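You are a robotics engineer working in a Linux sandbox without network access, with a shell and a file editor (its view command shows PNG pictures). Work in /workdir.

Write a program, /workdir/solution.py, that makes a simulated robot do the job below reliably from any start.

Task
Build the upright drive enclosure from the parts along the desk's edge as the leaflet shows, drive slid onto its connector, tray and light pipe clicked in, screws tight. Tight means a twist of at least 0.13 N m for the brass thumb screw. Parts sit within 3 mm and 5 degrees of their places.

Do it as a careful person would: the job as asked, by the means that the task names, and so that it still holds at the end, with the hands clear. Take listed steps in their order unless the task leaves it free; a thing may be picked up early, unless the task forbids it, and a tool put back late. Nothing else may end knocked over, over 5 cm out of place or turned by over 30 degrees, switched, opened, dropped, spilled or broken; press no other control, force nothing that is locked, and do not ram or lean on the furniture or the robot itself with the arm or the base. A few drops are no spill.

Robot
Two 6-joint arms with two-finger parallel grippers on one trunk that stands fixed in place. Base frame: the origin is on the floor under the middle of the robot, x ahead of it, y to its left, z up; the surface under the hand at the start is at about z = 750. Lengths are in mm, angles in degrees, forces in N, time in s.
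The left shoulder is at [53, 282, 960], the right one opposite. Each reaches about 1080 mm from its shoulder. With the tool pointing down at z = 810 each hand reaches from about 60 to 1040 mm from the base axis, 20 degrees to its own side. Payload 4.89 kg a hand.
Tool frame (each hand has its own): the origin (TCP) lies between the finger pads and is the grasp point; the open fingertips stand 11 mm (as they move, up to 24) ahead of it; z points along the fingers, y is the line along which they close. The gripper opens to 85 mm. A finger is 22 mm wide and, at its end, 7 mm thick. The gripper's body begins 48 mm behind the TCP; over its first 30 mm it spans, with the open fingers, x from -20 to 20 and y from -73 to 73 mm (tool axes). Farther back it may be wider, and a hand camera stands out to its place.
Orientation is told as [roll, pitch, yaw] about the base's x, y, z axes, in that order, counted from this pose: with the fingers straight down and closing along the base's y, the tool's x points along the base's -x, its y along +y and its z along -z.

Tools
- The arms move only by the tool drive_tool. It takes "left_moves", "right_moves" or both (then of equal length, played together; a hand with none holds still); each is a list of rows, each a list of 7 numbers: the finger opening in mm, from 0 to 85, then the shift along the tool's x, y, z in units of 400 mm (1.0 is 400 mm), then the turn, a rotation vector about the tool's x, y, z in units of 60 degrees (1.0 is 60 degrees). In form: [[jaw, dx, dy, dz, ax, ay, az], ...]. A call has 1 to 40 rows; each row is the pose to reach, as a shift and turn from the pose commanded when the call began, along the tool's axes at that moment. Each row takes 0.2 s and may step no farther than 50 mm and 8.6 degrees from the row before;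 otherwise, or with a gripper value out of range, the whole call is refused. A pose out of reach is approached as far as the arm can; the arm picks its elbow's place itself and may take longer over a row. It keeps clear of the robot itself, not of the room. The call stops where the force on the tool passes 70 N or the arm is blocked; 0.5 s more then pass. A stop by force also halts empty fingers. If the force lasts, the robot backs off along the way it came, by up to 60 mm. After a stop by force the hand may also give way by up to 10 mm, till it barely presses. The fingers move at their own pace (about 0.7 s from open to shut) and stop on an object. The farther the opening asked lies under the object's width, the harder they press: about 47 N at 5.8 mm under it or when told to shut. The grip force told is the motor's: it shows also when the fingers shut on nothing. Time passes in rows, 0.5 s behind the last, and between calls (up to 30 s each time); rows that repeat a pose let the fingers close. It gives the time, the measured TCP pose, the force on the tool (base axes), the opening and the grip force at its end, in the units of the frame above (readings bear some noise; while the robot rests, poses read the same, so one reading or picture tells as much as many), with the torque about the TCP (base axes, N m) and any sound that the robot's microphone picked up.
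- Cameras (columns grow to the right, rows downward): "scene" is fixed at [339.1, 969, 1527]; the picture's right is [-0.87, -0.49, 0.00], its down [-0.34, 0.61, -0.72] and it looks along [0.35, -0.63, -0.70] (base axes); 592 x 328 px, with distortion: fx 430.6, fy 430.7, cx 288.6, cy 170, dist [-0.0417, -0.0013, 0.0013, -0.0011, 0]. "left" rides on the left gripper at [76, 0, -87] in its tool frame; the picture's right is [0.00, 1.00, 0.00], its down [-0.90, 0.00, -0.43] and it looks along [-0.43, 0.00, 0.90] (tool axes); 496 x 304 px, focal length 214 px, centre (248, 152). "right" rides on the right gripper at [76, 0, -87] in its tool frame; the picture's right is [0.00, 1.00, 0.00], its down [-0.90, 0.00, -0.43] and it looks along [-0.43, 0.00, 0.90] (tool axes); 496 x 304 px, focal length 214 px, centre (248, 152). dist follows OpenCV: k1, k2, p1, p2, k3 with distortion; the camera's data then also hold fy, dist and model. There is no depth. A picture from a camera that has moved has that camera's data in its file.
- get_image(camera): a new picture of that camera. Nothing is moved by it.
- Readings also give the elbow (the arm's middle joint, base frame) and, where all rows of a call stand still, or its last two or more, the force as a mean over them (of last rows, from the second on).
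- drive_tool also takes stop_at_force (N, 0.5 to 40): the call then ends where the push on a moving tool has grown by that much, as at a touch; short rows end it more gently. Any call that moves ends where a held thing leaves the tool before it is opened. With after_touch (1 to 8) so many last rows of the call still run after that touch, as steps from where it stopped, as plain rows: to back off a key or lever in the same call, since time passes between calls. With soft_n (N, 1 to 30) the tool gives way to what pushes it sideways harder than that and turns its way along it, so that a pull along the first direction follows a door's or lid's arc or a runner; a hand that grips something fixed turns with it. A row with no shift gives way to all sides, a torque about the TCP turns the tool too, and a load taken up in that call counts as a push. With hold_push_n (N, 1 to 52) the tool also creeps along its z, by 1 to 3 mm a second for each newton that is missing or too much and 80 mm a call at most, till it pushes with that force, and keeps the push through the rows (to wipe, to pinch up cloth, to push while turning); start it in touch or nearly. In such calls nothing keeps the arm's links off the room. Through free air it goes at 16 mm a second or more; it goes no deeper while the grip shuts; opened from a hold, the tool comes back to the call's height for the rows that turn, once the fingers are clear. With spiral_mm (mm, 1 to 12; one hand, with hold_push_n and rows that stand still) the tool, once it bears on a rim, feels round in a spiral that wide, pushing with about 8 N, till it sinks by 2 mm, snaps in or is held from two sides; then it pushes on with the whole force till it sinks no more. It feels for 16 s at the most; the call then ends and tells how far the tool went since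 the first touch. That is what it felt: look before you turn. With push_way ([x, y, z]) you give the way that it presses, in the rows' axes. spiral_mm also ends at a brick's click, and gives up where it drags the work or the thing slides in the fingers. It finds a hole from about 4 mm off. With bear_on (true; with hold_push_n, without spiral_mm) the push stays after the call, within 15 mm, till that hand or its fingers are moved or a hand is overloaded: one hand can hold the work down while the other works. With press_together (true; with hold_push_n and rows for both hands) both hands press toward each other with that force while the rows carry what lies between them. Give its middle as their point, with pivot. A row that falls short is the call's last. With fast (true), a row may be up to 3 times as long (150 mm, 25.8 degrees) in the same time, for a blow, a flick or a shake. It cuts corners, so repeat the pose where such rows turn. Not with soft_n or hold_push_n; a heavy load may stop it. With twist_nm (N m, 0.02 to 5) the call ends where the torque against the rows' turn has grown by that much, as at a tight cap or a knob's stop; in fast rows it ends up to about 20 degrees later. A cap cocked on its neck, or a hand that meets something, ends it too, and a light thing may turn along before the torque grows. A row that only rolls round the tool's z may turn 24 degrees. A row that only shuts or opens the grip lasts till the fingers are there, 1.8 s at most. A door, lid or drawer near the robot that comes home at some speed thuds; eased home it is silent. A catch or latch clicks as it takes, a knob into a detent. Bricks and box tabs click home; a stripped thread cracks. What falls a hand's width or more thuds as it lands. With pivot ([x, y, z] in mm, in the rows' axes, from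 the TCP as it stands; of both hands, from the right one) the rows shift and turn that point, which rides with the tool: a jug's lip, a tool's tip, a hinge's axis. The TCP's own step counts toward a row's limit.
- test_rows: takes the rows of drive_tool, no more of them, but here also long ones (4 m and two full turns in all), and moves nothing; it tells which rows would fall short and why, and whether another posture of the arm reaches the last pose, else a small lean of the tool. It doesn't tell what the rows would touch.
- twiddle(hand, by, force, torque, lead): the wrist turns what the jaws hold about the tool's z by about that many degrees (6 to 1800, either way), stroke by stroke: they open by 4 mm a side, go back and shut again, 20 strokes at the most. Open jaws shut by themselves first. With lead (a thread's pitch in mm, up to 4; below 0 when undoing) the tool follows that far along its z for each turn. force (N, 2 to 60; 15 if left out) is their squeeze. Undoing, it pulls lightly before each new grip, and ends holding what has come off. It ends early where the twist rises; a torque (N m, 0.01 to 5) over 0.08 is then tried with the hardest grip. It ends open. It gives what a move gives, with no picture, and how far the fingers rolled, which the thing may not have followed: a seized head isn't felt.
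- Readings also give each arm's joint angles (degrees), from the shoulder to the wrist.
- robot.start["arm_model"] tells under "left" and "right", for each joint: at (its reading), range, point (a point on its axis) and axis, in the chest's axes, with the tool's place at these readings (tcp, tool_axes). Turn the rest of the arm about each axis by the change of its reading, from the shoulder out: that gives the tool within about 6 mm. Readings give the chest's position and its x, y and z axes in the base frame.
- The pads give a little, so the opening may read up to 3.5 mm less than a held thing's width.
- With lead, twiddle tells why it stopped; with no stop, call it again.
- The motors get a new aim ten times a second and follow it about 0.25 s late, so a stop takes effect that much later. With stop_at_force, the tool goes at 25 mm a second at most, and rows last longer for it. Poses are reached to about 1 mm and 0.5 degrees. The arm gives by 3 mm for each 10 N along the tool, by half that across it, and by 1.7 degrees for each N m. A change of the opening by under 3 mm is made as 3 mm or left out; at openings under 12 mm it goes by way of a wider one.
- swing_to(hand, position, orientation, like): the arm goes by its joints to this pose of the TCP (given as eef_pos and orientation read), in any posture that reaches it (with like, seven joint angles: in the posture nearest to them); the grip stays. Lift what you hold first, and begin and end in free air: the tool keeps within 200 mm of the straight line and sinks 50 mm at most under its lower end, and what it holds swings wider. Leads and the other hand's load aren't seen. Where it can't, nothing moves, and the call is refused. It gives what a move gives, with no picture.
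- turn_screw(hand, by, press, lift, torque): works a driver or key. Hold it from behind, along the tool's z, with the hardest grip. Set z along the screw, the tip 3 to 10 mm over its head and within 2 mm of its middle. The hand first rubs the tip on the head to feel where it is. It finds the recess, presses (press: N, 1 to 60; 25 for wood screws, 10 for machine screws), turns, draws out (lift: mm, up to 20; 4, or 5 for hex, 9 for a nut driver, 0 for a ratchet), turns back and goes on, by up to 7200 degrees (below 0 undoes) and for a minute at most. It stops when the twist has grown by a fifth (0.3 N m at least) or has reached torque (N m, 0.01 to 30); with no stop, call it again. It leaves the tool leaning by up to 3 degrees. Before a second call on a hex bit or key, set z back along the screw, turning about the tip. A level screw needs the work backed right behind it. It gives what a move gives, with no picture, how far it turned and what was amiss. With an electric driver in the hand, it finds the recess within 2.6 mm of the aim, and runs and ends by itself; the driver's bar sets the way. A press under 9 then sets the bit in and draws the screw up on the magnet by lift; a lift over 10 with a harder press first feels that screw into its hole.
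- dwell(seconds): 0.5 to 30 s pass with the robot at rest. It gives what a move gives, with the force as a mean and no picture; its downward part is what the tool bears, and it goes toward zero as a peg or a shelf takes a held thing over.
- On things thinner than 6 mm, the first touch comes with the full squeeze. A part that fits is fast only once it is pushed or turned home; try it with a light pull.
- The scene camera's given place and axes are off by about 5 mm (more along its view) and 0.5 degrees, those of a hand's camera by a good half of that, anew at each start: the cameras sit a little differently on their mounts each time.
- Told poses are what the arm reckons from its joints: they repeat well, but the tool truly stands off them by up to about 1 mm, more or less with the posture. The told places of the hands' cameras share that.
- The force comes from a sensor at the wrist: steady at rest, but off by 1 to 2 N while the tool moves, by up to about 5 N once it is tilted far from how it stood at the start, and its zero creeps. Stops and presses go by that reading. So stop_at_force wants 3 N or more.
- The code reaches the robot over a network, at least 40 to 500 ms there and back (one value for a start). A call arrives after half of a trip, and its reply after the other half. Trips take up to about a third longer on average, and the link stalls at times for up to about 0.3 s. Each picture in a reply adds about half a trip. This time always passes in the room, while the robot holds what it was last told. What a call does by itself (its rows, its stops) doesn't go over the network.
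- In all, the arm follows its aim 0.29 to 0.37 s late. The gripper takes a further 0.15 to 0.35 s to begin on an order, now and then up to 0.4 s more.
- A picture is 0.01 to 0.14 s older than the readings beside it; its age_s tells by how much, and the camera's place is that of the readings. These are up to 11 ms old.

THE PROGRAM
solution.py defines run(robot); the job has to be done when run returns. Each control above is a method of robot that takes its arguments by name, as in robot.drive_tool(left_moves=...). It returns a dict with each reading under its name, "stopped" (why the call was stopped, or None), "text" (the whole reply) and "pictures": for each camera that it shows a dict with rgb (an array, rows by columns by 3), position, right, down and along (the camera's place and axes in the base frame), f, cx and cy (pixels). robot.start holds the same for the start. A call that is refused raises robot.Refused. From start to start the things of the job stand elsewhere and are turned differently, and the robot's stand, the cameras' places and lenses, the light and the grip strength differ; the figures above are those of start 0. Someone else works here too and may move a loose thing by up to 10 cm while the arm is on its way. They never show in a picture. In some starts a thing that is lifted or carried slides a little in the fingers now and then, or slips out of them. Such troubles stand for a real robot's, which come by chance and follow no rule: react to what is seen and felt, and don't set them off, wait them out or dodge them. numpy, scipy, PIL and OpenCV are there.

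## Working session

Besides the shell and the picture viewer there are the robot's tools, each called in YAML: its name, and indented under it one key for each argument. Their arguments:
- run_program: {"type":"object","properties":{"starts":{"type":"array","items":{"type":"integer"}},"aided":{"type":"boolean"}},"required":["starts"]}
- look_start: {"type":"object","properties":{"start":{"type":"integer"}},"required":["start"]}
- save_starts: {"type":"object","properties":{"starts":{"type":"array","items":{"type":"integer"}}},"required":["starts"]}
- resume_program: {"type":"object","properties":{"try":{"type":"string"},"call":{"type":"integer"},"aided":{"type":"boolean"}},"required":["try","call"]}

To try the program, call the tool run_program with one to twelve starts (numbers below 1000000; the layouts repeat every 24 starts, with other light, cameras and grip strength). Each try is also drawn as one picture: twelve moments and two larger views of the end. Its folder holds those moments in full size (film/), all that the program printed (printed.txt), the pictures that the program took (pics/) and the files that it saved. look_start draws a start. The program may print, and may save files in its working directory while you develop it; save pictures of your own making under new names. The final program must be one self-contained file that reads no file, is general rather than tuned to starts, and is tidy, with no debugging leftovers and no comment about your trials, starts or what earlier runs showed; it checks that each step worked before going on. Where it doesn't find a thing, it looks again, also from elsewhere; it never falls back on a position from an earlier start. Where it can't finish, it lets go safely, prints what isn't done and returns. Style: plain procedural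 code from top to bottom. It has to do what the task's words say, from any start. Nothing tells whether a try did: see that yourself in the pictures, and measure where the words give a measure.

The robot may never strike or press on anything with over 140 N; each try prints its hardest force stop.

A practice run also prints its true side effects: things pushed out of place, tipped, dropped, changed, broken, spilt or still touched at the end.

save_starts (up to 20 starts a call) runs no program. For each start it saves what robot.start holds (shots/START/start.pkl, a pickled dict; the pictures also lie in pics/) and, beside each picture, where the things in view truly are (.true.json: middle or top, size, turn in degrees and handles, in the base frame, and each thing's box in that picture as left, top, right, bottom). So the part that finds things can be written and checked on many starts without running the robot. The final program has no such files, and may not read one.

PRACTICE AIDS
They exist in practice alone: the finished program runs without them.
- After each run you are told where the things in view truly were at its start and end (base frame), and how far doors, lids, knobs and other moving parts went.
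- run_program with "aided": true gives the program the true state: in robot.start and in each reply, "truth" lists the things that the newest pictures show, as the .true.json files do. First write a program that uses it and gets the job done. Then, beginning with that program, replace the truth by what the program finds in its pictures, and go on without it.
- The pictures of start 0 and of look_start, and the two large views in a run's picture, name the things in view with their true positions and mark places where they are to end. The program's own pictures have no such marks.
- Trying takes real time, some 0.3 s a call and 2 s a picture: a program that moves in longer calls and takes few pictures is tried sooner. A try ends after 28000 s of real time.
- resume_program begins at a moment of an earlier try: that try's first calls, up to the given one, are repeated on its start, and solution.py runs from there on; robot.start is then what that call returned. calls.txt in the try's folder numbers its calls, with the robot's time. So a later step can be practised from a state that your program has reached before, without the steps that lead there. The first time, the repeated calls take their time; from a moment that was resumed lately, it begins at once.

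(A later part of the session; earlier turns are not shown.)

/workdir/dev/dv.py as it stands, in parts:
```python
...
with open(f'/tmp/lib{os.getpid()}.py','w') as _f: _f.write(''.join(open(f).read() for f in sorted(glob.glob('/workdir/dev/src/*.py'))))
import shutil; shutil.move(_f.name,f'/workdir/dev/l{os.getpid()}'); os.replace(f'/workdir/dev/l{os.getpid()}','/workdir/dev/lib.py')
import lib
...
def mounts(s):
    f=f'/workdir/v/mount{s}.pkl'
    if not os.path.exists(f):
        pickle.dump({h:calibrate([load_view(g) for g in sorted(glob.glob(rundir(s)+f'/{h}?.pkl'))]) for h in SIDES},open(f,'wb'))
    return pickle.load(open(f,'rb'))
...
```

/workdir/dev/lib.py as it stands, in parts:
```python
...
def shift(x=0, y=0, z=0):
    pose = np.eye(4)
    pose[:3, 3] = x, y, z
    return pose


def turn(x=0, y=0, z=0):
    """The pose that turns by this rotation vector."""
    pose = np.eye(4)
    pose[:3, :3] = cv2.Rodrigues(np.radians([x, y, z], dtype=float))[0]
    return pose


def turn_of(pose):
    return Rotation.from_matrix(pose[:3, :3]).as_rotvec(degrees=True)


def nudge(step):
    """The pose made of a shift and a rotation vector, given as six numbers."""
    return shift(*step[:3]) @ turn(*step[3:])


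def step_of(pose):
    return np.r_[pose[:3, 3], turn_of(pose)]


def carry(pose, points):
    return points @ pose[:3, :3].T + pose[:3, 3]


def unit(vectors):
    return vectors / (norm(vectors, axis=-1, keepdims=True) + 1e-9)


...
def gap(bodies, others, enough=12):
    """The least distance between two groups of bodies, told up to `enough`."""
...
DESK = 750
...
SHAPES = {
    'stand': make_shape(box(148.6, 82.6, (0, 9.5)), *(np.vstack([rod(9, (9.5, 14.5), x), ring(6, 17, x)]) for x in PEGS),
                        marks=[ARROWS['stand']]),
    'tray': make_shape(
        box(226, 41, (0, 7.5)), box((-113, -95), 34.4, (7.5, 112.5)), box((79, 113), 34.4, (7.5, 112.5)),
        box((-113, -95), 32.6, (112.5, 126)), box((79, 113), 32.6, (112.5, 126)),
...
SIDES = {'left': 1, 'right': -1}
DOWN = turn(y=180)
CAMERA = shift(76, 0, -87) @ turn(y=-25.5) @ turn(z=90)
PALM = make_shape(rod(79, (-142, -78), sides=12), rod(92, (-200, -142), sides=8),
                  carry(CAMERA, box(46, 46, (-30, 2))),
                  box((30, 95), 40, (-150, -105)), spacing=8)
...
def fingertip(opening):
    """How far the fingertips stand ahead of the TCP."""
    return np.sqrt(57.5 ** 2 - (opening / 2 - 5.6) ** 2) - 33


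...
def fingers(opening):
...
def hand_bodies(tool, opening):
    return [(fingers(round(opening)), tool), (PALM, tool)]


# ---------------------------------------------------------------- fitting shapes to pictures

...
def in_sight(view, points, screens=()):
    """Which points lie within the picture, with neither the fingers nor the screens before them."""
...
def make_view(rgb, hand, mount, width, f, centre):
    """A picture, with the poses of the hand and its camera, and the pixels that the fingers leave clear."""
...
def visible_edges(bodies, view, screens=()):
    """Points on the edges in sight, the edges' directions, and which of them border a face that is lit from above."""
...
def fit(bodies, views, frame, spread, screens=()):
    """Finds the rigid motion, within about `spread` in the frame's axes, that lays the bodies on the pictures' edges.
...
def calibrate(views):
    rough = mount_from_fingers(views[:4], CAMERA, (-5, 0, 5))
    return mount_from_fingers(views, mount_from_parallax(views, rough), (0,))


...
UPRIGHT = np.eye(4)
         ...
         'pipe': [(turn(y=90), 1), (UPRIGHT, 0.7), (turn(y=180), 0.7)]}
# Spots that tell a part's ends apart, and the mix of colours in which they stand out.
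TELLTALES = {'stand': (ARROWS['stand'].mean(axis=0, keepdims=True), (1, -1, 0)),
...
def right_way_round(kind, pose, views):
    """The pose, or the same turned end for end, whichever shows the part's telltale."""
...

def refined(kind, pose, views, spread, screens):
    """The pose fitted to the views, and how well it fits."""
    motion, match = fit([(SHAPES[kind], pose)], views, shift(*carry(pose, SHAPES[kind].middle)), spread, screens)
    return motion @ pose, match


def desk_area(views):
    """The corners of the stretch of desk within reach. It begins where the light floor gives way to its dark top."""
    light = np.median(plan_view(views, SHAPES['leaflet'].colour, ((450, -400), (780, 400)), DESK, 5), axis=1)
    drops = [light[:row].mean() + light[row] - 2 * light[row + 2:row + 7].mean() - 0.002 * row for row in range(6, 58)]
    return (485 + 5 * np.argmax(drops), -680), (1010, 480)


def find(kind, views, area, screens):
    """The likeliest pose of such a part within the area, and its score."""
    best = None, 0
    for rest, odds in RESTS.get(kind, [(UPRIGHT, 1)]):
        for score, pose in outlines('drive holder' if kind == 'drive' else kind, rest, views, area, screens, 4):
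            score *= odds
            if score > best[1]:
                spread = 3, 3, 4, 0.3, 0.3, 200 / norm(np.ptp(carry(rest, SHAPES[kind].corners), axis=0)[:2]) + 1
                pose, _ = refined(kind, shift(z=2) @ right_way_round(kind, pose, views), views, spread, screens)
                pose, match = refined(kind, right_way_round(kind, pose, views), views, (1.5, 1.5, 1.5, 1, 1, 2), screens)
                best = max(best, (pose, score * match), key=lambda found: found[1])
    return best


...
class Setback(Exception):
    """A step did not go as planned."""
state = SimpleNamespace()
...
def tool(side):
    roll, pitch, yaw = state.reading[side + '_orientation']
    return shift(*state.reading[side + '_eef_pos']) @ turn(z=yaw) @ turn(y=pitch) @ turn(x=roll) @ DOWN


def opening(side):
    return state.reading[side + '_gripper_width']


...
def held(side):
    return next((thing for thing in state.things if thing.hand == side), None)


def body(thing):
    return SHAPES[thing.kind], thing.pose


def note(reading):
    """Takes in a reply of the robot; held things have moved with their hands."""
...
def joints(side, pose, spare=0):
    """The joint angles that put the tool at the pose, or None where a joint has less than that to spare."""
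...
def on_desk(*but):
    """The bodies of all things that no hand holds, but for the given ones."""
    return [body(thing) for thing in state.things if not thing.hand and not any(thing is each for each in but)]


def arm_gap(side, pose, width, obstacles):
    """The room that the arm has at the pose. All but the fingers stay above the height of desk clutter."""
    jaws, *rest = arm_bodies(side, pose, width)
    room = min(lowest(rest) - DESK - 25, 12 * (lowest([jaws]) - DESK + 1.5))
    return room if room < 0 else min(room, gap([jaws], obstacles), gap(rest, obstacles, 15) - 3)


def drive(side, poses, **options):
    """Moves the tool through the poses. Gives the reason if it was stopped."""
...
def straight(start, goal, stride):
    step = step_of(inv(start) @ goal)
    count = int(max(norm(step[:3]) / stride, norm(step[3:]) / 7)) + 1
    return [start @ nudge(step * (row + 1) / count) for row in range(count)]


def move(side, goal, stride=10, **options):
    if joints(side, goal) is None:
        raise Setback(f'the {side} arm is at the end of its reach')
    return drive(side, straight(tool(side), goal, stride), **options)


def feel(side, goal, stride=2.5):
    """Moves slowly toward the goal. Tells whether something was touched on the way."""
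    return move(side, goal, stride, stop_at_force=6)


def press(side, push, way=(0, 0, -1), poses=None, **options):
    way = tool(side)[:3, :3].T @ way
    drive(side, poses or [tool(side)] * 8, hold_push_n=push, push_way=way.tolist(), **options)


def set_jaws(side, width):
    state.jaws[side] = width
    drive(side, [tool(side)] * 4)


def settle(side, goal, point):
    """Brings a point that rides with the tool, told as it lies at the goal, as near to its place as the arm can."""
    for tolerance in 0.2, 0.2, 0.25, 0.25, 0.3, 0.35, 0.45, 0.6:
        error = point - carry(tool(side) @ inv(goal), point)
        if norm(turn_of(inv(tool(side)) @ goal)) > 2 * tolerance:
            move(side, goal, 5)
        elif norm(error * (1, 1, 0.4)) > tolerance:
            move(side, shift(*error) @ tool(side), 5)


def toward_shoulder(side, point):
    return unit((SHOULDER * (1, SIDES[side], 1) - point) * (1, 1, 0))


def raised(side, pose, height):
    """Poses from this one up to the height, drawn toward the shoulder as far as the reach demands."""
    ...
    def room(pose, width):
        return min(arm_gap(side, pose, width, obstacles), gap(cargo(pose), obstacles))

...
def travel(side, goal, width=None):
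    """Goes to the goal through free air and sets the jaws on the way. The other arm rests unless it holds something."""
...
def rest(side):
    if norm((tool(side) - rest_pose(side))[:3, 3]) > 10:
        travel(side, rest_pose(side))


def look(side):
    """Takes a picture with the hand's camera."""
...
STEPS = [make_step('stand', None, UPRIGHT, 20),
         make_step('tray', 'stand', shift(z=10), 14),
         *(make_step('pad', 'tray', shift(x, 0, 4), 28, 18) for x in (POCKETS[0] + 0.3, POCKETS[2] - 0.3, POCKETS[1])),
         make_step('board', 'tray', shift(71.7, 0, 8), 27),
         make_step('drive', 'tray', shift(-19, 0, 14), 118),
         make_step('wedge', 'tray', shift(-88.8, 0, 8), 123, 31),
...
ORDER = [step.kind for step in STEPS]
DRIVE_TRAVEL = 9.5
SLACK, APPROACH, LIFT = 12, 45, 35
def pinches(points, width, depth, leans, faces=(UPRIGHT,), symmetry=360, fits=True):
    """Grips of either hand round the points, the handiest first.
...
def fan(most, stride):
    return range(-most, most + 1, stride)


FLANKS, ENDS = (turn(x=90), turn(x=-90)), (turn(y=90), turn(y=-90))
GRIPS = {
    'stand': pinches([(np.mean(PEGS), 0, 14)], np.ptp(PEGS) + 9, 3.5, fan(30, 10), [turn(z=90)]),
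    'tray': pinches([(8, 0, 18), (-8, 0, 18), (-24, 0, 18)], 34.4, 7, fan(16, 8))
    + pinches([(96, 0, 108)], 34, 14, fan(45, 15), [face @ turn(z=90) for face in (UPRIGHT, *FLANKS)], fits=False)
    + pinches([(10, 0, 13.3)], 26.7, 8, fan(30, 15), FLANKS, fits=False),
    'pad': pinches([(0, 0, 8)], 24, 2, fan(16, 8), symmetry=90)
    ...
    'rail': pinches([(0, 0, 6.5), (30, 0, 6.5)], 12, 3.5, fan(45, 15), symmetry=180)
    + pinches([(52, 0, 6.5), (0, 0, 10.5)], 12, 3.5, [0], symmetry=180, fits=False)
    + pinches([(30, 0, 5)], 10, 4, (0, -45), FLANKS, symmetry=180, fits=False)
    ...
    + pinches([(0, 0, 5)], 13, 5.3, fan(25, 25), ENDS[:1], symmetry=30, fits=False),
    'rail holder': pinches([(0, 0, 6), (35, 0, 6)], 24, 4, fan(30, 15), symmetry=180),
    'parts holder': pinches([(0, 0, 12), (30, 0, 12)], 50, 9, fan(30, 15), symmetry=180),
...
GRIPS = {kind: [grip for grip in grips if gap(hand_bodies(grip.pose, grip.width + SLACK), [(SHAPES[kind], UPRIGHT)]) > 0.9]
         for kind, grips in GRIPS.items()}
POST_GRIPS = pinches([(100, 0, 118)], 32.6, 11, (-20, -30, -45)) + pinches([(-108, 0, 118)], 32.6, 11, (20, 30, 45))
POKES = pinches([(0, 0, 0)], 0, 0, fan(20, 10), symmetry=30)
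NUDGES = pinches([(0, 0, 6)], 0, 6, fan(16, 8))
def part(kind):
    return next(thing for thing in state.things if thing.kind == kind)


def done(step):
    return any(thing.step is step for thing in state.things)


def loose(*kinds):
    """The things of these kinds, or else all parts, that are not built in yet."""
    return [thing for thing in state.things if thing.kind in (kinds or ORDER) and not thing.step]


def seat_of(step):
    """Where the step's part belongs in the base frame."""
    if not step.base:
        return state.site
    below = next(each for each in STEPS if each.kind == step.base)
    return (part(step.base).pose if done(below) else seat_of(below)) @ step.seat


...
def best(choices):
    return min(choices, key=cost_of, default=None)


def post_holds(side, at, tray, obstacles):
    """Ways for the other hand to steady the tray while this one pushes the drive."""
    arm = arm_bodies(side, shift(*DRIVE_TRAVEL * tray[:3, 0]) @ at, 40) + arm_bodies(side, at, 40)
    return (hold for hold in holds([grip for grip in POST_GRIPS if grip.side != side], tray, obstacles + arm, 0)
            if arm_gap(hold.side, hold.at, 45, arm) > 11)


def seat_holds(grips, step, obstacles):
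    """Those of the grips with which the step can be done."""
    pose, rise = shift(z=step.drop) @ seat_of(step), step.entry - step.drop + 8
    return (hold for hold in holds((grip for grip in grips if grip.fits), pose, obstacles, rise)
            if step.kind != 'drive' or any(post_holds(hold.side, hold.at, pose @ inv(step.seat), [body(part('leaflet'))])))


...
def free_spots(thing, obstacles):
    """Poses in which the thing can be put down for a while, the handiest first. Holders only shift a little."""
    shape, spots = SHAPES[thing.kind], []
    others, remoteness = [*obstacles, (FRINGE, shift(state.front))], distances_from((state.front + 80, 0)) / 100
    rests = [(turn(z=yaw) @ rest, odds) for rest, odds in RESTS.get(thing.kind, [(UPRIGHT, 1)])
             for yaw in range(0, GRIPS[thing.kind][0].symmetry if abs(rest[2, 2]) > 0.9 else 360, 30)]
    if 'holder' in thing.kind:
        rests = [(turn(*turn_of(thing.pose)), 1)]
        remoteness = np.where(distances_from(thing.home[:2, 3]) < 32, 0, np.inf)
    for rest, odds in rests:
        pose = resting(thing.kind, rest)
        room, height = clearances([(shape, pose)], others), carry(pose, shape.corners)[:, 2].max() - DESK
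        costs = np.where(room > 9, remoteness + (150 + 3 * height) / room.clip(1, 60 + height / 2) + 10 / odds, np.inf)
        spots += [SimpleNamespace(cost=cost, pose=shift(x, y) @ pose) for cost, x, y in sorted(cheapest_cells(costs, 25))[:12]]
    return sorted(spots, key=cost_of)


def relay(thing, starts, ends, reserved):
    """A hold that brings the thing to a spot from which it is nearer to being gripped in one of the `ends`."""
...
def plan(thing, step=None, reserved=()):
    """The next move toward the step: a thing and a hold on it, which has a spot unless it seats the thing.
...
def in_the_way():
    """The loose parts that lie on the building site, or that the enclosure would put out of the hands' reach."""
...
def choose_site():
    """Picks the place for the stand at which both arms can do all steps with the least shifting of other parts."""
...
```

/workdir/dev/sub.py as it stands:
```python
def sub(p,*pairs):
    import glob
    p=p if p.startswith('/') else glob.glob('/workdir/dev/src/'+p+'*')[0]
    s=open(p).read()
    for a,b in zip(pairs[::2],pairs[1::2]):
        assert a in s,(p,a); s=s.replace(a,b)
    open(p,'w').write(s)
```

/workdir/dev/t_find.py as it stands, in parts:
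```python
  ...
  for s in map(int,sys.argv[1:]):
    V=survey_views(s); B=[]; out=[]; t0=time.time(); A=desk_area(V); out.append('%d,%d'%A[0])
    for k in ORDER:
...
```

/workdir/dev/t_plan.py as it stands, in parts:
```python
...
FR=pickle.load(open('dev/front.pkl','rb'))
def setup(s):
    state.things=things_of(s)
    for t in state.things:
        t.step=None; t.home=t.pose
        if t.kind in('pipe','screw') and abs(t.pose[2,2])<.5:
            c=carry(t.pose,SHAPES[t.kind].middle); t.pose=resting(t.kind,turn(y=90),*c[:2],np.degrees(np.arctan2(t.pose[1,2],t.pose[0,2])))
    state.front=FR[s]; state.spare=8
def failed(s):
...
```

```bash
cd /workdir && cat > /tmp/e.py <<'EOF'
from sub import sub
sub('60',"(0, 0, 10.5)]","(0, 0, 11)]","[(0, 0, 6), (35, 0, 6)]","[(0, 0, 6), (35, 0, 6), (66, 0, 6)]",
'''    pose, rise = shift(z=step.drop) @ seat_of(step), step.entry - step.drop + 8
    return (hold for hold in holds((grip for grip in grips if grip.fits), pose, obstacles, rise)
            if step.kind != 'drive' or any(post_holds(hold.side, hold.at, pose @ inv(step.seat), [body(part('leaflet'))])))
''','''    pose, leaflet = shift(z=step.drop) @ seat_of(step), [body(part('leaflet'))]
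    for hold in holds((grip for grip in grips if grip.fits), pose, obstacles, step.entry - step.drop + 8):
        if step.kind == 'drive' and not any(post_holds(hold.side, hold.at, pose @ inv(step.seat), leaflet)):
            continue
        if step.kind == 'screw' and gap([(PALM, hold.at @ turn(z=roll)) for roll in range(0, 360, 30)], leaflet) < 10:
            continue
        yield hold
''')
sub('50',"> 2 * tolerance:","> 1.5 * tolerance:")
sub('40','''def desk_area(views):
    """The corners of the stretch of desk within reach. It begins where the light floor gives way to its dark top."""''','''def desk_front(views):
    """Where the light floor gives way to the desk's dark top."""''',
"return (485 + 5 * np.argmax(drops), -680), (1010, 480)","return 485 + 5 * np.argmax(drops)",
'''def refined(kind, pose, views, spread, screens):
    """The pose fitted to the views, and how well it fits."""
    motion, match = fit([(SHAPES[kind], pose)], views, shift(*carry(pose, SHAPES[kind].middle)), spread, screens)
''','''def refined(kind, pose, views, screens, aside=1.5, up=1, tilt=0.1):
    """The pose fitted to the views, and how well it fits. It may be off by about that much to begin with."""
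    shape = SHAPES[kind]
    spread = aside, aside, up, tilt, tilt, aside * (0.3 + 70 / norm(np.ptp(carry(pose, shape.corners), axis=0)[:2]))
    motion, match = fit([(shape, pose)], views, shift(*carry(pose, shape.middle)), spread, screens)
''','''                spread = 3, 3, 4, 0.3, 0.3, 200 / norm(np.ptp(carry(rest, SHAPES[kind].corners), axis=0)[:2]) + 1
                pose, _ = refined(kind, shift(z=2) @ right_way_round(kind, pose, views), views, spread, screens)
                pose, match = refined(kind, right_way_round(kind, pose, views), views, (1.5, 1.5, 1.5, 1, 1, 2), screens)
''','''                tilt = 0.1 + (kind in TILTING)
                pose, _ = refined(kind, shift(z=2) @ right_way_round(kind, pose, views), views, screens, 3, 4, tilt / 3)
                pose, match = refined(kind, right_way_round(kind, pose, views), views, screens, 2, 1.5, tilt)
''',"# Spots that tell","TILTING = 'stand', 'tray', 'board', 'sleeve'\n# Spots that tell")
sub('/workdir/dev/t_find.py',"A=desk_area(V)","A=(desk_front(V),-680),(1010,480)")
EOF
dev/py /tmp/e.py
cat > dev/src/70_look.py <<'EOF'
# ---------------------------------------------------------------- looking

# Places from which the hands overlook the desk: x, y, yaw and lean.
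STATIONS = {'left': [(680, 400, 0, 0), (700, 180, 0, 0), (820, 120, 0, 8), (860, 360, 0, 0), (860, 330, 150, 0),
                     (810, 110, 120, 0), (740, 60, 90, 0)],
            'right': [(700, -500, 0, 0), (700, -260, 0, 0), (700, -20, 0, 0), (820, -60, 0, 12), (860, -300, 0, 5),
                      (860, -540, 0, 5), (850, -400, -150, 0), (820, -150, -120, 0)]}
# Large and colourful things come first: what has been found is left out when looking for the rest.
INVENTORY = ['sleeve', 'leaflet', 'tray', 'board', 'rail', 'wedge', 'parts holder', 'stand', 'drive', 'drive holder',
             'rail holder', 'screw', 'screw', 'pad', 'pad', 'pad', 'pipe']


def middle_of(thing):
    return carry(thing.pose, SHAPES[thing.kind].middle)


def relocate(thing, pose):
    """Corrects the thing's pose; what is built moves as one."""
    motion = pose @ inv(thing.pose)
    for each in state.things:
        if each is thing or (thing.step and each.step):
            each.pose = motion @ each.pose


def overview(attempt):
    """Views of the whole desk, from other places at each attempt. The first ones also calibrate the cameras."""
    views = []
    for side, stations in STATIONS.items():
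        seen = []
        for x, y, yaw, lean in stations:
            station = shift(x - 15 * (attempt % 2), y + 25 * SIDES[side] * (attempt % 3), DESK + 310)
            travel(side, station @ turn(z=yaw) @ turn(y=-lean) @ DOWN, 85)
            seen.append(look(side))
        if state.mounts[side] is CAMERA:
            state.mounts[side] = calibrate(seen)
        views += [make_view(view.rgb, view.tool, state.mounts[side], 85, view.f, view.centre) for view in seen]
    return views


def take_stock(views):
    """Keeps the things that are still seen in their places, and searches the desk for all others."""
    state.front = state.front or desk_front(views)
    state.things = [thing for thing in state.things if thing.step or (
        not thing.missed and refined(thing.kind, thing.pose, views, on_desk(thing))[1] > 0.35)]
    for index, kind in enumerate(INVENTORY):
        if sum(thing.kind == kind for thing in state.things) > INVENTORY[:index].count(kind):
            continue
        if kind == 'drive holder' and state.things[-1].kind == 'drive':
            pose = state.things[-1].pose
        else:
            pose, _ = find(kind, views, ((state.front, -680), (1030, 900) if kind == 'leaflet' else (1010, 480)), on_desk())
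        if pose is None:
            raise Setback(f'the {kind} is not to be seen')
        if kind not in ORDER:
            pose = shift(*pose[:2, 3], DESK) @ turn(z=np.degrees(np.arctan2(pose[1, 0], pose[0, 0])))
        state.homes.setdefault(kind, pose[:2, 3])
        state.things.append(SimpleNamespace(kind=kind, pose=pose, hand=None, step=None, missed=False))


def viewpoints(side, thing, point):
    """Two tool poses from which the camera sees the thing well round the point, from different sides."""
    shape, pose = body(thing)
    spots = carry(pose, shape.points[::len(shape.points) // 40 + 1])
    axis, screens, options = np.cross((0, 0, 1), toward_shoulder(side, point)), on_desk(thing), []
    lens = state.robot.start['pictures'][side]
    for height, lean, yaw in itertools.product((60, 100, 150, 210), (0, 15, 30), range(0, 360, 30)):
        at = shift(*point) @ turn(*lean * axis) @ turn(z=yaw) @ DOWN @ shift(z=-height)
        if joints(side, at, 6) is not None:
            view = SimpleNamespace(pose=at @ CAMERA, f=lens['f'], centre=np.array([lens['cx'], lens['cy']]),
                                   hand=hand_bodies(at, 85)[:1])
            ray = point - view.pose[:3, 3]
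            options.append(SimpleNamespace(at=at, way=unit(ray), worth=in_sight(view, spots, screens).mean() ** 2 / norm(ray)))
    for _ in range(2):
        options.sort(key=lambda option: -option.worth)
        chosen = next((option for option in options if arm_gap(side, option.at, 85, on_desk()) > 11), None)
        if not chosen:
            raise Setback(f'there is no room to look at the {thing.kind}')
        yield chosen.at
        for option in options:
            option.worth *= min(0.7, norm(np.cross(option.way, chosen.way)))


def track(thing, views):
    """Finds the thing again in close views. A loose one may have been turned, tipped over or moved."""
    kind, screens, middle = thing.kind, on_desk(thing), middle_of(thing)
    guesses = [thing.pose]
    if not thing.step:
        if SHAPES[kind].radius < 70:
            guesses += [shift(*middle) @ turn(z=yaw) @ shift(*-middle) @ thing.pose for yaw in range(45, 360, 45)]
        found, _ = find(kind, views, (middle[:2] - 100, middle[:2] + 100), screens)
        guesses += [] if found is None else [found]
    fits = [refined(kind, guess, views, screens, 3, 1, 0.1 + (kind in TILTING and not thing.step)) for guess in guesses]
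    pose, match = max(fits, key=lambda result: result[1] + 0.06 * (result is fits[0]))
    thing.missed = match < 0.35
    if thing.missed:
        raise Setback(f'the {kind} is not where it was')
    relocate(thing, pose if thing.step else right_way_round(kind, pose, views))


def inspect(side, thing, point=None):
    """Looks at the thing closely, or at a point given in its frame, and corrects its pose. Gives the views."""
    for _ in range(3):
        before, views = middle_of(thing), []
        top = np.r_[before[:2], carry(thing.pose, SHAPES[thing.kind].corners)[:, 2].max()]
        for at in viewpoints(side, thing, top if point is None else carry(thing.pose, point)):
            travel(side, at, 85)
            views.append(look(side))
        track(thing, views)
        if norm(middle_of(thing) - before) < 10:
            return views
    raise Setback(f'the {thing.kind} does not keep still')


def confirm(thing, views, latest):
    """Checks in the latest view that the thing has stayed in its place, and corrects its pose from all views."""
    screens = on_desk(thing)
    if len(visible_edges([body(thing)], latest, screens)[0]) > 20:
        pose, match = refined(thing.kind, thing.pose, [latest], screens, 2, 0.5)
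        if match < 0.25 or norm((pose - thing.pose)[:3, 3]) > 3.5:
            return False
    relocate(thing, refined(thing.kind, thing.pose, [*views, latest], screens, 1, 0.7)[0])
    return True


EOF
cat > dev/src/80_hands.py <<'EOF'
# ---------------------------------------------------------------- handling parts

def height(side):
    return tool(side)[2, 3]


def grasp(hold, thing, views):
    """Comes up to the thing, looks once more and shuts the jaws on it. Gives the tool's pose aimed at, or None."""
    side, relative = hold.side, inv(thing.pose) @ hold.at
    travel(side, hold.at @ shift(z=-APPROACH), hold.width + SLACK)
    if not confirm(thing, views, look(side)):
        return None
    at = thing.pose @ relative
    settle(side, at @ shift(z=-30), at[:3, 3], 0.6)
    feel(side, at, 4)
    if norm((tool(side) - at)[:3, 3]) > 3.5:
        raise Setback(f'the fingers met something on their way to the {thing.kind}')
    settle(side, at, at[:3, 3], 0.4)
    set_jaws(side, 0)
    if abs(opening(side) - hold.width) > 2.5:
        raise Setback(f'the jaws did not shut squarely on the {thing.kind}')
    return at


def pick_up(thing, hold):
    """Looks at the thing and lifts it. Tells whether it still lay so that the hold could be had."""
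    views = inspect(hold.side, thing)
    hold = best(holds([hold], thing.pose, on_desk(thing)))
    at = hold and grasp(hold, thing, views)
    if at is None:
        return False
    x, _, z, _, pitch, _ = step_of(inv(tool(hold.side)) @ at)
    thing.hand, thing.grip, thing.in_hand = hold.side, hold, shift(x, 0, z) @ turn(y=pitch) @ inv(hold.pose)
    if move(hold.side, shift(z=LIFT) @ tool(hold.side), 6):
        raise Setback(f'the {thing.kind} did not come along')
    return True


def look_past(thing):
    """Takes a picture with the thing in hand, and follows it if it has slid in the fingers."""
    side = thing.hand
    if opening(side) < thing.grip.width - 4:
        raise Setback(f'the {thing.kind} has left the hand')
    view, pads = look(side), tool(side) @ shift(z=fingertip(opening(side)) - 8)
    motion, match = fit([body(thing)], [view], pads, (2, 0.3, 2, 0.2, 2, 0.2), on_desk())
    _, as_it_was = fit([body(thing)], [view], pads, (0.1, 0.3, 0.1, 0.2, 0.1, 0.2), on_desk())
    if match > as_it_was + 0.08:
        thing.pose = motion @ thing.pose
        thing.in_hand = inv(tool(side)) @ thing.pose
    view.hand.append(body(thing))
    return view


def line_up(thing, pose, tolerance=0.2):
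    """Brings the held thing to the pose, with most care for its lower end."""
    foot = SHAPES[thing.kind].corners.min(axis=0) * (0, 0, 1)
    settle(thing.hand, pose @ inv(thing.in_hand), carry(pose, foot), tolerance)


def let_go(side):
    if thing := held(side):
        thing.hand = None
    set_jaws(side, min(85, opening(side) + SLACK))
    back = (tool(side) @ shift(z=-way) for way in range(5, APPROACH + 1, 8))
    drive(side, list(itertools.takewhile(lambda pose: joints(side, pose) is not None, back)))


def put_down(thing, pose):
    """Stands the held thing on the desk."""
    side = thing.hand
    travel(side, shift(z=25) @ pose @ inv(thing.in_hand))
    look_past(thing)
    line_up(thing, shift(z=15) @ pose, 0.35)
    feel(side, shift(z=-24) @ tool(side), 2)
    if thing.pose[2, 3] > pose[2, 3] + 6:
        raise Setback(f'the {thing.kind} came down on something')
    thing.pose = pose
    let_go(side)


def sink(side, level, beyond, within):
    """Lowers the tool to the level, or as far beyond it, and feels round for the way in wherever the part catches."""
    for _ in range(4):
        feel(side, shift(z=level - beyond - height(side)) @ tool(side))
        if height(side) < level + within:
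            return
        press(side, 10, spiral_mm=3)
        press(side, 1)
        if height(side) < level + within:
            return
    raise Setback(f'the {held(side).kind} does not go in')


def sink_pins(thing, pose, aside, depth):
    """Feels for the surface beside the holes first, then sinks the thing's pins that deep under it."""
    side = thing.hand
    move(side, shift(*aside) @ pose @ inv(thing.in_hand))
    if not feel(side, shift(z=-14) @ tool(side), 1.5):
        raise Setback(f'the {thing.kind} meets nothing')
    surface = height(side)
    move(side, shift(z=6) @ tool(side))
    line_up(thing, shift(z=thing.pose[2, 3] - pose[2, 3]) @ pose)
    sink(side, surface - depth, 4, 1.3)


def click_home(side, name):
    for push in 15, 30, 45, 52:
        press(side, push)
        if state.clicked:
            break
    press(side, 1)
    if not state.clicked:
        raise Setback(f'the {name} does not click in')


def connect(side):
    """Slides the held drive onto its connector while the other hand steadies the tray by a post."""
    tray, level = part('tray'), tool(side)
    helper = best(post_holds(side, level, tray.pose, on_desk(tray)))
    if not helper or grasp(helper, tray, []) is None:
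        raise Setback('the other hand cannot steady the tray')
    way = tray.pose[:3, 0]
    level = turn(*0.4 * tray.pose[:3, 1]) @ level
    for push in 5, 10, 14, 18, 22, 26, 30, 35, 40, 46, 52:
        pitch = turn_of(inv(tool(side)) @ level)[1]
        press(side, push, way, [tool(side) @ turn(y=pitch * min(1, row / 4)) for row in range(1, 11)])
        if state.clicked:
            break
    press(side, 1, way)
    press(side, 1, way)
    let_go(helper.side)


def tighten(side):
    """Starts the thread without letting go, then turns the screw down stroke by stroke."""
    start = tool(side)
    rolls = (start @ turn(z=angle) for angle in range(20, 181, 20))
    press(side, 5, poses=list(itertools.takewhile(lambda pose: joints(side, pose, 5) is not None, rolls)))
    held(side).hand = None
    for _ in range(6):
        reason = note(state.robot.twiddle(hand=side, by=1800, torque=0.2, lead=0.8))['stopped']
        if reason:
            break
    if 'torque' not in (reason or '') or height(side) > start[2, 3] - 3:
        raise Setback('the screw does not run down and tighten')


def poke(grips, pose, obstacles):
    """Brings shut fingertips down to the pose, or as near as they get. Gives the hand."""
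    hold = best(holds(grips, pose, obstacles))
    if not hold:
        raise Setback('the fingertips have no room')
    travel(hold.side, shift(z=25) @ hold.at, 0)
    settle(hold.side, shift(z=12) @ hold.at, pose[:3, 3], 0.3)
    feel(hold.side, shift(z=-12) @ tool(hold.side), 2)
    return hold.side


def misfit(side, thing, step):
    """Looks at a part just fitted. Gives its shift and turn from its seat."""
    base = part(step.base)
    relative = inv(base.pose) @ thing.pose
    views = inspect(side, base, carry(relative, SHAPES[thing.kind].corners.max(axis=0) * (0, 0, 1)))
    thing.pose, seat = base.pose @ relative, shift(*(base.pose @ relative - base.pose)[:3, 3]) @ base.pose
    pose, match = refined(thing.kind, thing.pose, views, on_desk(thing), 1.5, 1.5, 100 / (SHAPES[thing.kind].radius + 10))
    if match < 0.35:
        thing.missed = True
        raise Setback(f'the {thing.kind} is not in its seat')
    return step_of(inv(seat) @ pose @ inv(thing.pose) @ seat)


def level_pad(side, pad, step):
    """A pad that has landed on its pocket's rim leans; it is pushed in from its raised side."""
    for _ in range(3):
        error = misfit(side, pad, step)
        if abs(error[4]) < 2.4:
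            break
        way = np.sign(error[4])
        side = poke(NUDGES, seat_of(step) @ shift(-26.5 * way, 0, 9.5), on_desk(*(each for each in state.things if each.kind == 'pad')))
        feel(side, shift(*5.5 * way * seat_of(step)[:3, 0]) @ tool(side), 1)
        move(side, shift(*-3 * way * seat_of(step)[:3, 0]) @ tool(side))
        move(side, shift(z=LIFT) @ tool(side))
    return error


def fit_in(thing, step, spin, views):
    """Seats the held thing, spun about its axis as given, and checks that it sits right."""
    side, kind = thing.hand, thing.kind

    def over(rise, along=0):
        return seat_of(step) @ shift(along, 0, rise) @ spin

    travel(side, over(step.entry + 6, -5 * (kind == 'board')) @ inv(thing.in_hand))
    if not confirm(part(step.base), views, look_past(thing)):
        raise Setback(f'the {step.base} has moved')
    state.clicked = False
    if kind in ('rail', 'screw'):
        sink_pins(thing, over(step.entry), -8 * np.sign(step.seat[0, 3]) * seat_of(step)[:3, 0], 4 if kind == 'rail' else 5.5)
    else:
        line_up(thing, over(step.entry))
        sink(side, height(side) - step.entry + step.drop, 0 if step.drop else 5, 6 if kind == 'tray' else 3)
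    if kind == 'tray':
        click_home(side, kind)
    elif kind == 'pad':
        line_up(thing, over(max(step.drop, thing.pose[2, 3] - seat_of(step)[2, 3] + 0.5)))
    elif kind == 'drive':
        connect(side)
    elif kind == 'screw':
        tighten(side)
    thing.pose = over(0, DRIVE_TRAVEL * (kind == 'drive'))
    let_go(side)
    if kind == 'pipe':
        side = poke(POKES, seat_of(step) @ shift(z=11), on_desk(thing))
        click_home(side, kind)
        move(side, shift(z=LIFT) @ tool(side))
    error = level_pad(side, thing, step) if kind == 'pad' else misfit(side, thing, step)
    if norm(error[:3]) > 3 or norm(error[3:5]) > 5:
        raise Setback(f'the {kind} does not sit right')
    thing.step = step


# ---------------------------------------------------------------- the job

def next_move(step):
    """Clears the site first; of like parts, it takes the one that is seated most easily."""
    def toil(thing):
        hold = best(seat_holds(holds(GRIPS[thing.kind], thing.pose, on_desk(thing)), step, on_desk(thing)))
        return hold.cost if hold else 100 + norm((thing.pose - seat_of(step))[:3, 3])

    if step.kind in ('stand', 'tray') and (things := in_the_way()):
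        return plan(things[0])
    return plan(min(loose(step.kind), key=toil), step)


def advance(step):
    """Makes one move toward getting the step done."""
    state.spare = 6
    thing, hold = next_move(step)
    state.spare = 3
    if hold.spot is not None:
        if pick_up(thing, hold):
            put_down(thing, hold.at @ inv(hold.pose))
    elif step.base:
        views = inspect(hold.side, part(step.base), step.seat[:3, 3])
        hold = best(seat_holds([hold], step, on_desk(thing)))
        if hold and pick_up(thing, hold):
            fit_in(thing, step, inv(seat_of(step)) @ shift(z=-step.drop) @ hold.at @ inv(hold.pose), views)
    else:
        if norm(step_of(inv(state.site) @ thing.pose)) > 4 and pick_up(thing, hold):
            put_down(thing, state.site)
        inspect(hold.side, thing)
        thing.step = step if norm(step_of(inv(state.site) @ thing.pose)) < 4 else None


def build():
    if not done(STEPS[1]):
        part('stand').step, state.spare = None, 11
        choose_site()
    for step in STEPS:
        for _ in range(12):
            if done(step):
                break
            advance(step)
        else:
            raise Setback(f'the {step.kind} gets no nearer to its seat')


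def free_hands():
    """Puts down what is still held, and brings both arms to rest."""
    state.spare = 3
    for side in SIDES:
        thing = held(side)
        if thing and opening(side) < thing.grip.width - 4:
            thing.hand, thing.missed, thing.pose = None, True, shift(z=-DESK)
        if not held(side) and state.jaws[side] < 85:
            let_go(side)
    for side in SIDES:
        if thing := held(side):
            hold = relay(thing, [thing.grip], GRIPS[thing.kind], [body(thing)])
            if not hold:
                raise Setback(f'there is no room to put the {thing.kind} down')
            put_down(thing, hold.at @ inv(hold.pose))
    for side in sorted(SIDES, key=height, reverse=True):
        rest(side)


def give_up():
    """Lowers what is still held until it stands on something, and takes the hands away."""
    for side in SIDES:
        if held(side):
            drive(side, straight(tool(side), shift(z=DESK - height(side)) @ tool(side), 4), stop_at_force=6)
            let_go(side)
        drive(side, raised(side, tool(side), DESK + 310))


def run(robot):
    vars(state).update(robot=robot, reading=robot.start, jaws=dict.fromkeys(SIDES, 85), mounts=dict.fromkeys(SIDES, CAMERA),
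                       things=[], homes={}, front=None, clicked=False)
    for attempt in range(10):
        try:
            if attempt:
                free_hands()
            take_stock(overview(attempt))
            build()
            break
        except (Setback, robot.Refused) as trouble:
            print(f'Setback: {trouble}.')
    try:
        free_hands()
    except (Setback, robot.Refused):
        give_up()
    undone = [step.kind for step in STEPS if not done(step)]
    print(f'Not fitted: {", ".join(undone)}.' if undone else 'The enclosure is built.')
EOF
cat > /tmp/e.py <<'EOF'
from sub import sub
sub('60','thing.home[:2, 3]','state.homes[thing.kind]',"room, height = clearances","room, top = clearances","(150 + 3 * height) / room.clip(1, 60 + height / 2)","(150 + 3 * top) / room.clip(1, 60 + top / 2)",
"[(100, 0, 118)], 32.6","[(100, 0, 118)], 33.5","[(-108, 0, 118)], 32.6","[(-108, 0, 118)], 33.5")
sub('50','def settle(side, goal, point):','def settle(side, goal, point, finest):','for tolerance in 0.2, 0.2, 0.25, 0.25, 0.3, 0.35, 0.45, 0.6:','for tolerance in finest + np.array([0, 0, 0, 0.05, 0.05, 0.1, 0.15, 0.25, 0.4]):')
sub('/workdir/dev/t_plan.py',"state.front=FR[s]","state.front=FR[s]; state.homes={t.kind:t.pose[:2,3] for t in state.things}")
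EOF
dev/py /tmp/e.py
cat > dev/t_sim.py <<'EOF'
"""kinematic dry run: perfect robot, perfect vision"""
from t_plan import *
import traceback
class Refused(Exception): pass
class Fake:
    Refused=Refused
    def __init__(s):
        s.T=dict(left=shift(702,252,987)@DOWN,right=shift(718,-355,1012)@DOWN); s.w=dict(left=85,right=85); s.calls=s.rows=s.pics=0; s.next_w=None
        s.start=s.reading(); s.start['pictures']={h:dict(f=214,cx=248,cy=152) for h in SIDES}
    def reading(s,stopped=None,text=''):
        r=dict(stopped=stopped,text=text)
        for h in SIDES:
            r[h+'_eef_pos']=s.T[h][:3,3].tolist(); r[h+'_orientation']=Rotation.from_matrix((s.T[h]@DOWN)[:3,:3]).as_euler('xyz',degrees=True).tolist(); r[h+'_gripper_width']=s.w[h]; r[h+'_force']=[0,0,0]
        return r
    def drive_tool(s,left_moves=None,right_moves=None,**o):
        h='left' if left_moves else 'right'; rows=left_moves or right_moves; s.calls+=1; s.rows+=len(rows); T0=P=s.T[h]; stop=None
        for r in rows:
            Q=T0@nudge(np.array(r[1:])*np.repeat((400,60),3)); d=step_of(inv(P)@Q)
            if norm(d[:3])>50 or norm(d[3:])>(24 if norm(d[3:5])<.01 and norm(d[:3])<.01 else 8.6): raise Refused(f'step {d}')
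            if joints(h,Q,-4) is None: print('   OUT OF REACH',h,Q[:3,3],joints(h,Q,-np.inf))
            elif abs(joints(h,Q,-4)-joints(h,P,-np.inf)).max()>25: print('   JUMP',h,joints(h,Q,-4),joints(h,P,-np.inf))
            P=Q
        s.T[h]=P; w=rows[-1][0]; s.w[h]=w if w else (s.w[h] if held(h) else s.next_w or 0)
        return s.reading('touch' if 'stop_at_force' in o and len(rows)<40 else None,'heard: snap' if 'hold_push_n' in o else '')
    def twiddle(s,hand,**o): s.T[hand]=shift(z=-5)@s.T[hand]@turn(z=-100); s.w[hand]=29; return s.reading('torque')
def flook(side): state.robot.pics+=1; return SimpleNamespace(hand=[])
def fover(a):
    for side,st in STATIONS.items():
        for x,y,yaw,lean in st: travel(side,shift(x-15*(a%2),y+25*SIDES[side]*(a%3),1060)@turn(z=yaw)@turn(y=-lean)@DOWN,85); flook(side)
_grasp=lib.grasp
def fgrasp(hold,*a):
    state.robot.next_w=hold.width; r=_grasp(hold,*a); state.robot.next_w=None; return r
def fsink(side,level,*a): move(side,shift(z=level-height(side))@tool(side))
def fpins(t,pose,aside,depth): line_up(t,pose); move(t.hand,shift(z=-10)@tool(t.hand))
def ffeel(side,goal,stride=0):
    if held(side): goal=shift(z=9)@goal
    return move(side,goal)
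lib.look=flook; lib.overview=fover; lib.track=lambda *a:None; lib.confirm=lambda *a:True; lib.look_past=lambda t:flook(t.hand); lib.grasp=fgrasp; lib.sink=fsink; lib.sink_pins=fpins; lib.feel=ffeel
lib.refined=lambda k,P,*a:(P,1)
class Stop(Exception): pass
def fprint(m):
    print('  ',m)
    if 'Setback' in m: print(''.join(traceback.format_tb(sys.exc_info()[2])[2:]).replace('/workdir/dev/lib.py','')); raise Stop
lib.print=fprint
for s in map(int,sys.argv[1:]):
    lib.take_stock=lambda v:setup(s); r=Fake(); t0=time.time()
    try: run(r)
    except Stop: pass
    print(s,'calls',r.calls,'rows',r.rows,'pics',r.pics,'%.0fs'%(time.time()-t0),flush=True)
EOF
(timeout 570 dev/py dev/t_sim.py 18 0 1 2 > /tmp/pa.txt 2>&1 &  timeout 570 dev/py dev/t_sim.py 19 7 3 4 > /tmp/pb.txt 2>&1; wait); cat /tmp/pa.txt /tmp/pb.txt | cut -c1-200 | head -70
```

```text
   The enclosure is built.
18 calls 346 rows 5302 pics 126 40s
/workdir/dev/lib.py:615: UserWarning: Gimbal lock detected. Setting third angle to zero since it is not possible to uniquely determine all angles.
  if note(state.robot.drive_tool(**{side + '_moves': rows}, **options))['stopped']:
   The enclosure is built.
0 calls 363 rows 5326 pics 138 38s
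   The enclosure is built.
1 calls 326 rows 5026 pics 126 34s
   The enclosure is built.
2 calls 340 rows 5032 pics 134 35s
   The enclosure is built.
19 calls 299 rows 4412 pics 118 38s
   The enclosure is built.
7 calls 342 rows 5085 pics 130 38s
   The enclosure is built.
3 calls 383 rows 5761 pics 138 42s
/workdir/dev/lib.py:615: UserWarning: Gimbal lock detected. Setting third angle to zero since it is not possible to uniquely determine all angles.
  if note(state.robot.drive_tool(**{side + '_moves': rows}, **options))['stopped']:
   The enclosure is built.
4 calls 311 rows 4761 pics 122 34s
```

```bash
cd /workdir && df -h /workdir | tail -1; du -sh runs; ls runs/026_start18 runs/026_start18/pics | head -50; tail -3 runs/026_start18/calls.txt | cut -c1-200; grep -m3 true runs/026_start18/printed.txt
cat > /tmp/e.py <<'EOF'
from sub import sub
sub('60',"""    + pinches([(96, 0, 108)], 34, 14, fan(45, 15), [face @ turn(z=90) for face in (UPRIGHT, *FLANKS)], fits=False)
""","""    + pinches([(96, 0, 108)], 34, 14, fan(45, 15), [turn(z=90)], fits=False)
    + pinches([(96, 0, 108)], 34, 14, (-20, -33), [turn(x=way) @ turn(z=way) for way in (90, -90)], fits=False)
""")
sub('70',"    lens = state.robot.start['pictures'][side]\n","","""f=lens['f'], centre=np.array([lens['cx'], lens['cy']]),
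                                   hand=hand_bodies(at, 85)[:1])""","""hand=hand_bodies(at, 85)[:1], **state.lens)""")
sub('50',"""    return make_view(np.asarray(picture['rgb'], np.uint8), hand, state.mounts[side], opening(side),
                     picture['f'], np.array([picture['cx'], picture['cy']]) - 0.5)""","""    state.lens = {'f': picture['f'], 'centre': np.array([picture['cx'], picture['cy']]) - 0.5}
    return make_view(np.asarray(picture['rgb'], np.uint8), hand, state.mounts[side], opening(side), **state.lens)""")
EOF
dev/py /tmp/e.py
(timeout 570 dev/py dev/t_sim.py 5 6 8 9 10 11 12 13 0 > /tmp/pa.txt 2>&1 &  timeout 570 dev/py dev/t_sim.py 14 15 16 17 20 21 22 23 4 2 > /tmp/pb.txt 2>&1; wait); cat /tmp/pa.txt /tmp/pb.txt | grep -v "is built" | cut -c1-200 | head -70
```

```text
/dev/vda        252G  2.3G   79G   3% /
605M	runs
runs/026_start18:
calls.txt
film
film.png
mark_pad_dropped.pkl
mark_pad_over.pkl
pics
printed.txt
solution.py
v135.pkl
v137.pkl
v143_held.pkl
v146.pkl
v151.pkl
v155.pkl
v158.pkl

runs/026_start18/pics:
151_left.json
151_left.png
165_left.json
165_left.png
167_left.json
167_left.png
174_left.json
174_left.png
178_left.json
178_left.png
183_left.json
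183_left.png
187_left.json
187_left.png
191_left.json
191_left.png
156 273.8 s drive_tool
157 275.6 s drive_tool
158 275.7 s get_image
    true damper pad [821.0, -54.0, 769.0] -90.0 0 [764.0, 774.0]
    true damper pad [822.0, -5.0, 771.0] 90.0 9 [764.0, 778.0]
    true damper pad [821.0, -54.0, 769.0] -90.0 0 [764.0, 774.0]
Traceback (most recent call last):
  File "/workdir/dev/t_sim.py", line 47, in <module>
    try: run(r)
         ~~~^^^
  File "/workdir/dev/lib.py", line 1476, in run
    build()
    ~~~~~^^
  File "/workdir/dev/lib.py", line 1435, in build
    advance(step)
    ~~~~~~~^^^^^^
  File "/workdir/dev/lib.py", line 1421, in advance
    if norm(step_of(inv(state.site) @ thing.pose)) > 4 and pick_up(thing, hold):
                                                           ~~~~~~~^^^^^^^^^^^^^
  File "/workdir/dev/lib.py", line 1199, in pick_up
    views = inspect(hold.side, thing)
  File "/workdir/dev/lib.py", line 1153, in inspect
    for at in viewpoints(side, thing, top if point is None else carry(thing.pose, point)):
              ~~~~~~~~~~^^^^^^^^^^^^^^^^^^^^^^^^^^^^^^^^^^^^^^^^^^^^^^^^^^^^^^^^^^^^^^^^^
  File "/workdir/dev/lib.py", line 1118, in viewpoints
    view = SimpleNamespace(pose=at @ CAMERA, hand=hand_bodies(at, 85)[:1], **state.lens)
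                                                                             ^^^^^^^^^^
AttributeError: 'types.SimpleNamespace' object has no attribute 'lens'
Traceback (most recent call last):
  File "/workdir/dev/t_sim.py", line 47, in <module>
    try: run(r)
         ~~~^^^
  File "/workdir/dev/lib.py", line 1476, in run
    build()
    ~~~~~^^
  File "/workdir/dev/lib.py", line 1435, in build
    advance(step)
    ~~~~~~~^^^^^^
  File "/workdir/dev/lib.py", line 1421, in advance
    if norm(step_of(inv(state.site) @ thing.pose)) > 4 and pick_up(thing, hold):
                                                           ~~~~~~~^^^^^^^^^^^^^
  File "/workdir/dev/lib.py", line 1199, in pick_up
    views = inspect(hold.side, thing)
  File "/workdir/dev/lib.py", line 1153, in inspect
    for at in viewpoints(side, thing, top if point is None else carry(thing.pose, point)):
              ~~~~~~~~~~^^^^^^^^^^^^^^^^^^^^^^^^^^^^^^^^^^^^^^^^^^^^^^^^^^^^^^^^^^^^^^^^^
  File "/workdir/dev/lib.py", line 1118, in viewpoints
    view = SimpleNamespace(pose=at @ CAMERA, hand=hand_bodies(at, 85)[:1], **state.lens)
                                                                             ^^^^^^^^^^
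AttributeError: 'types.SimpleNamespace' object has no attribute 'lens'
```

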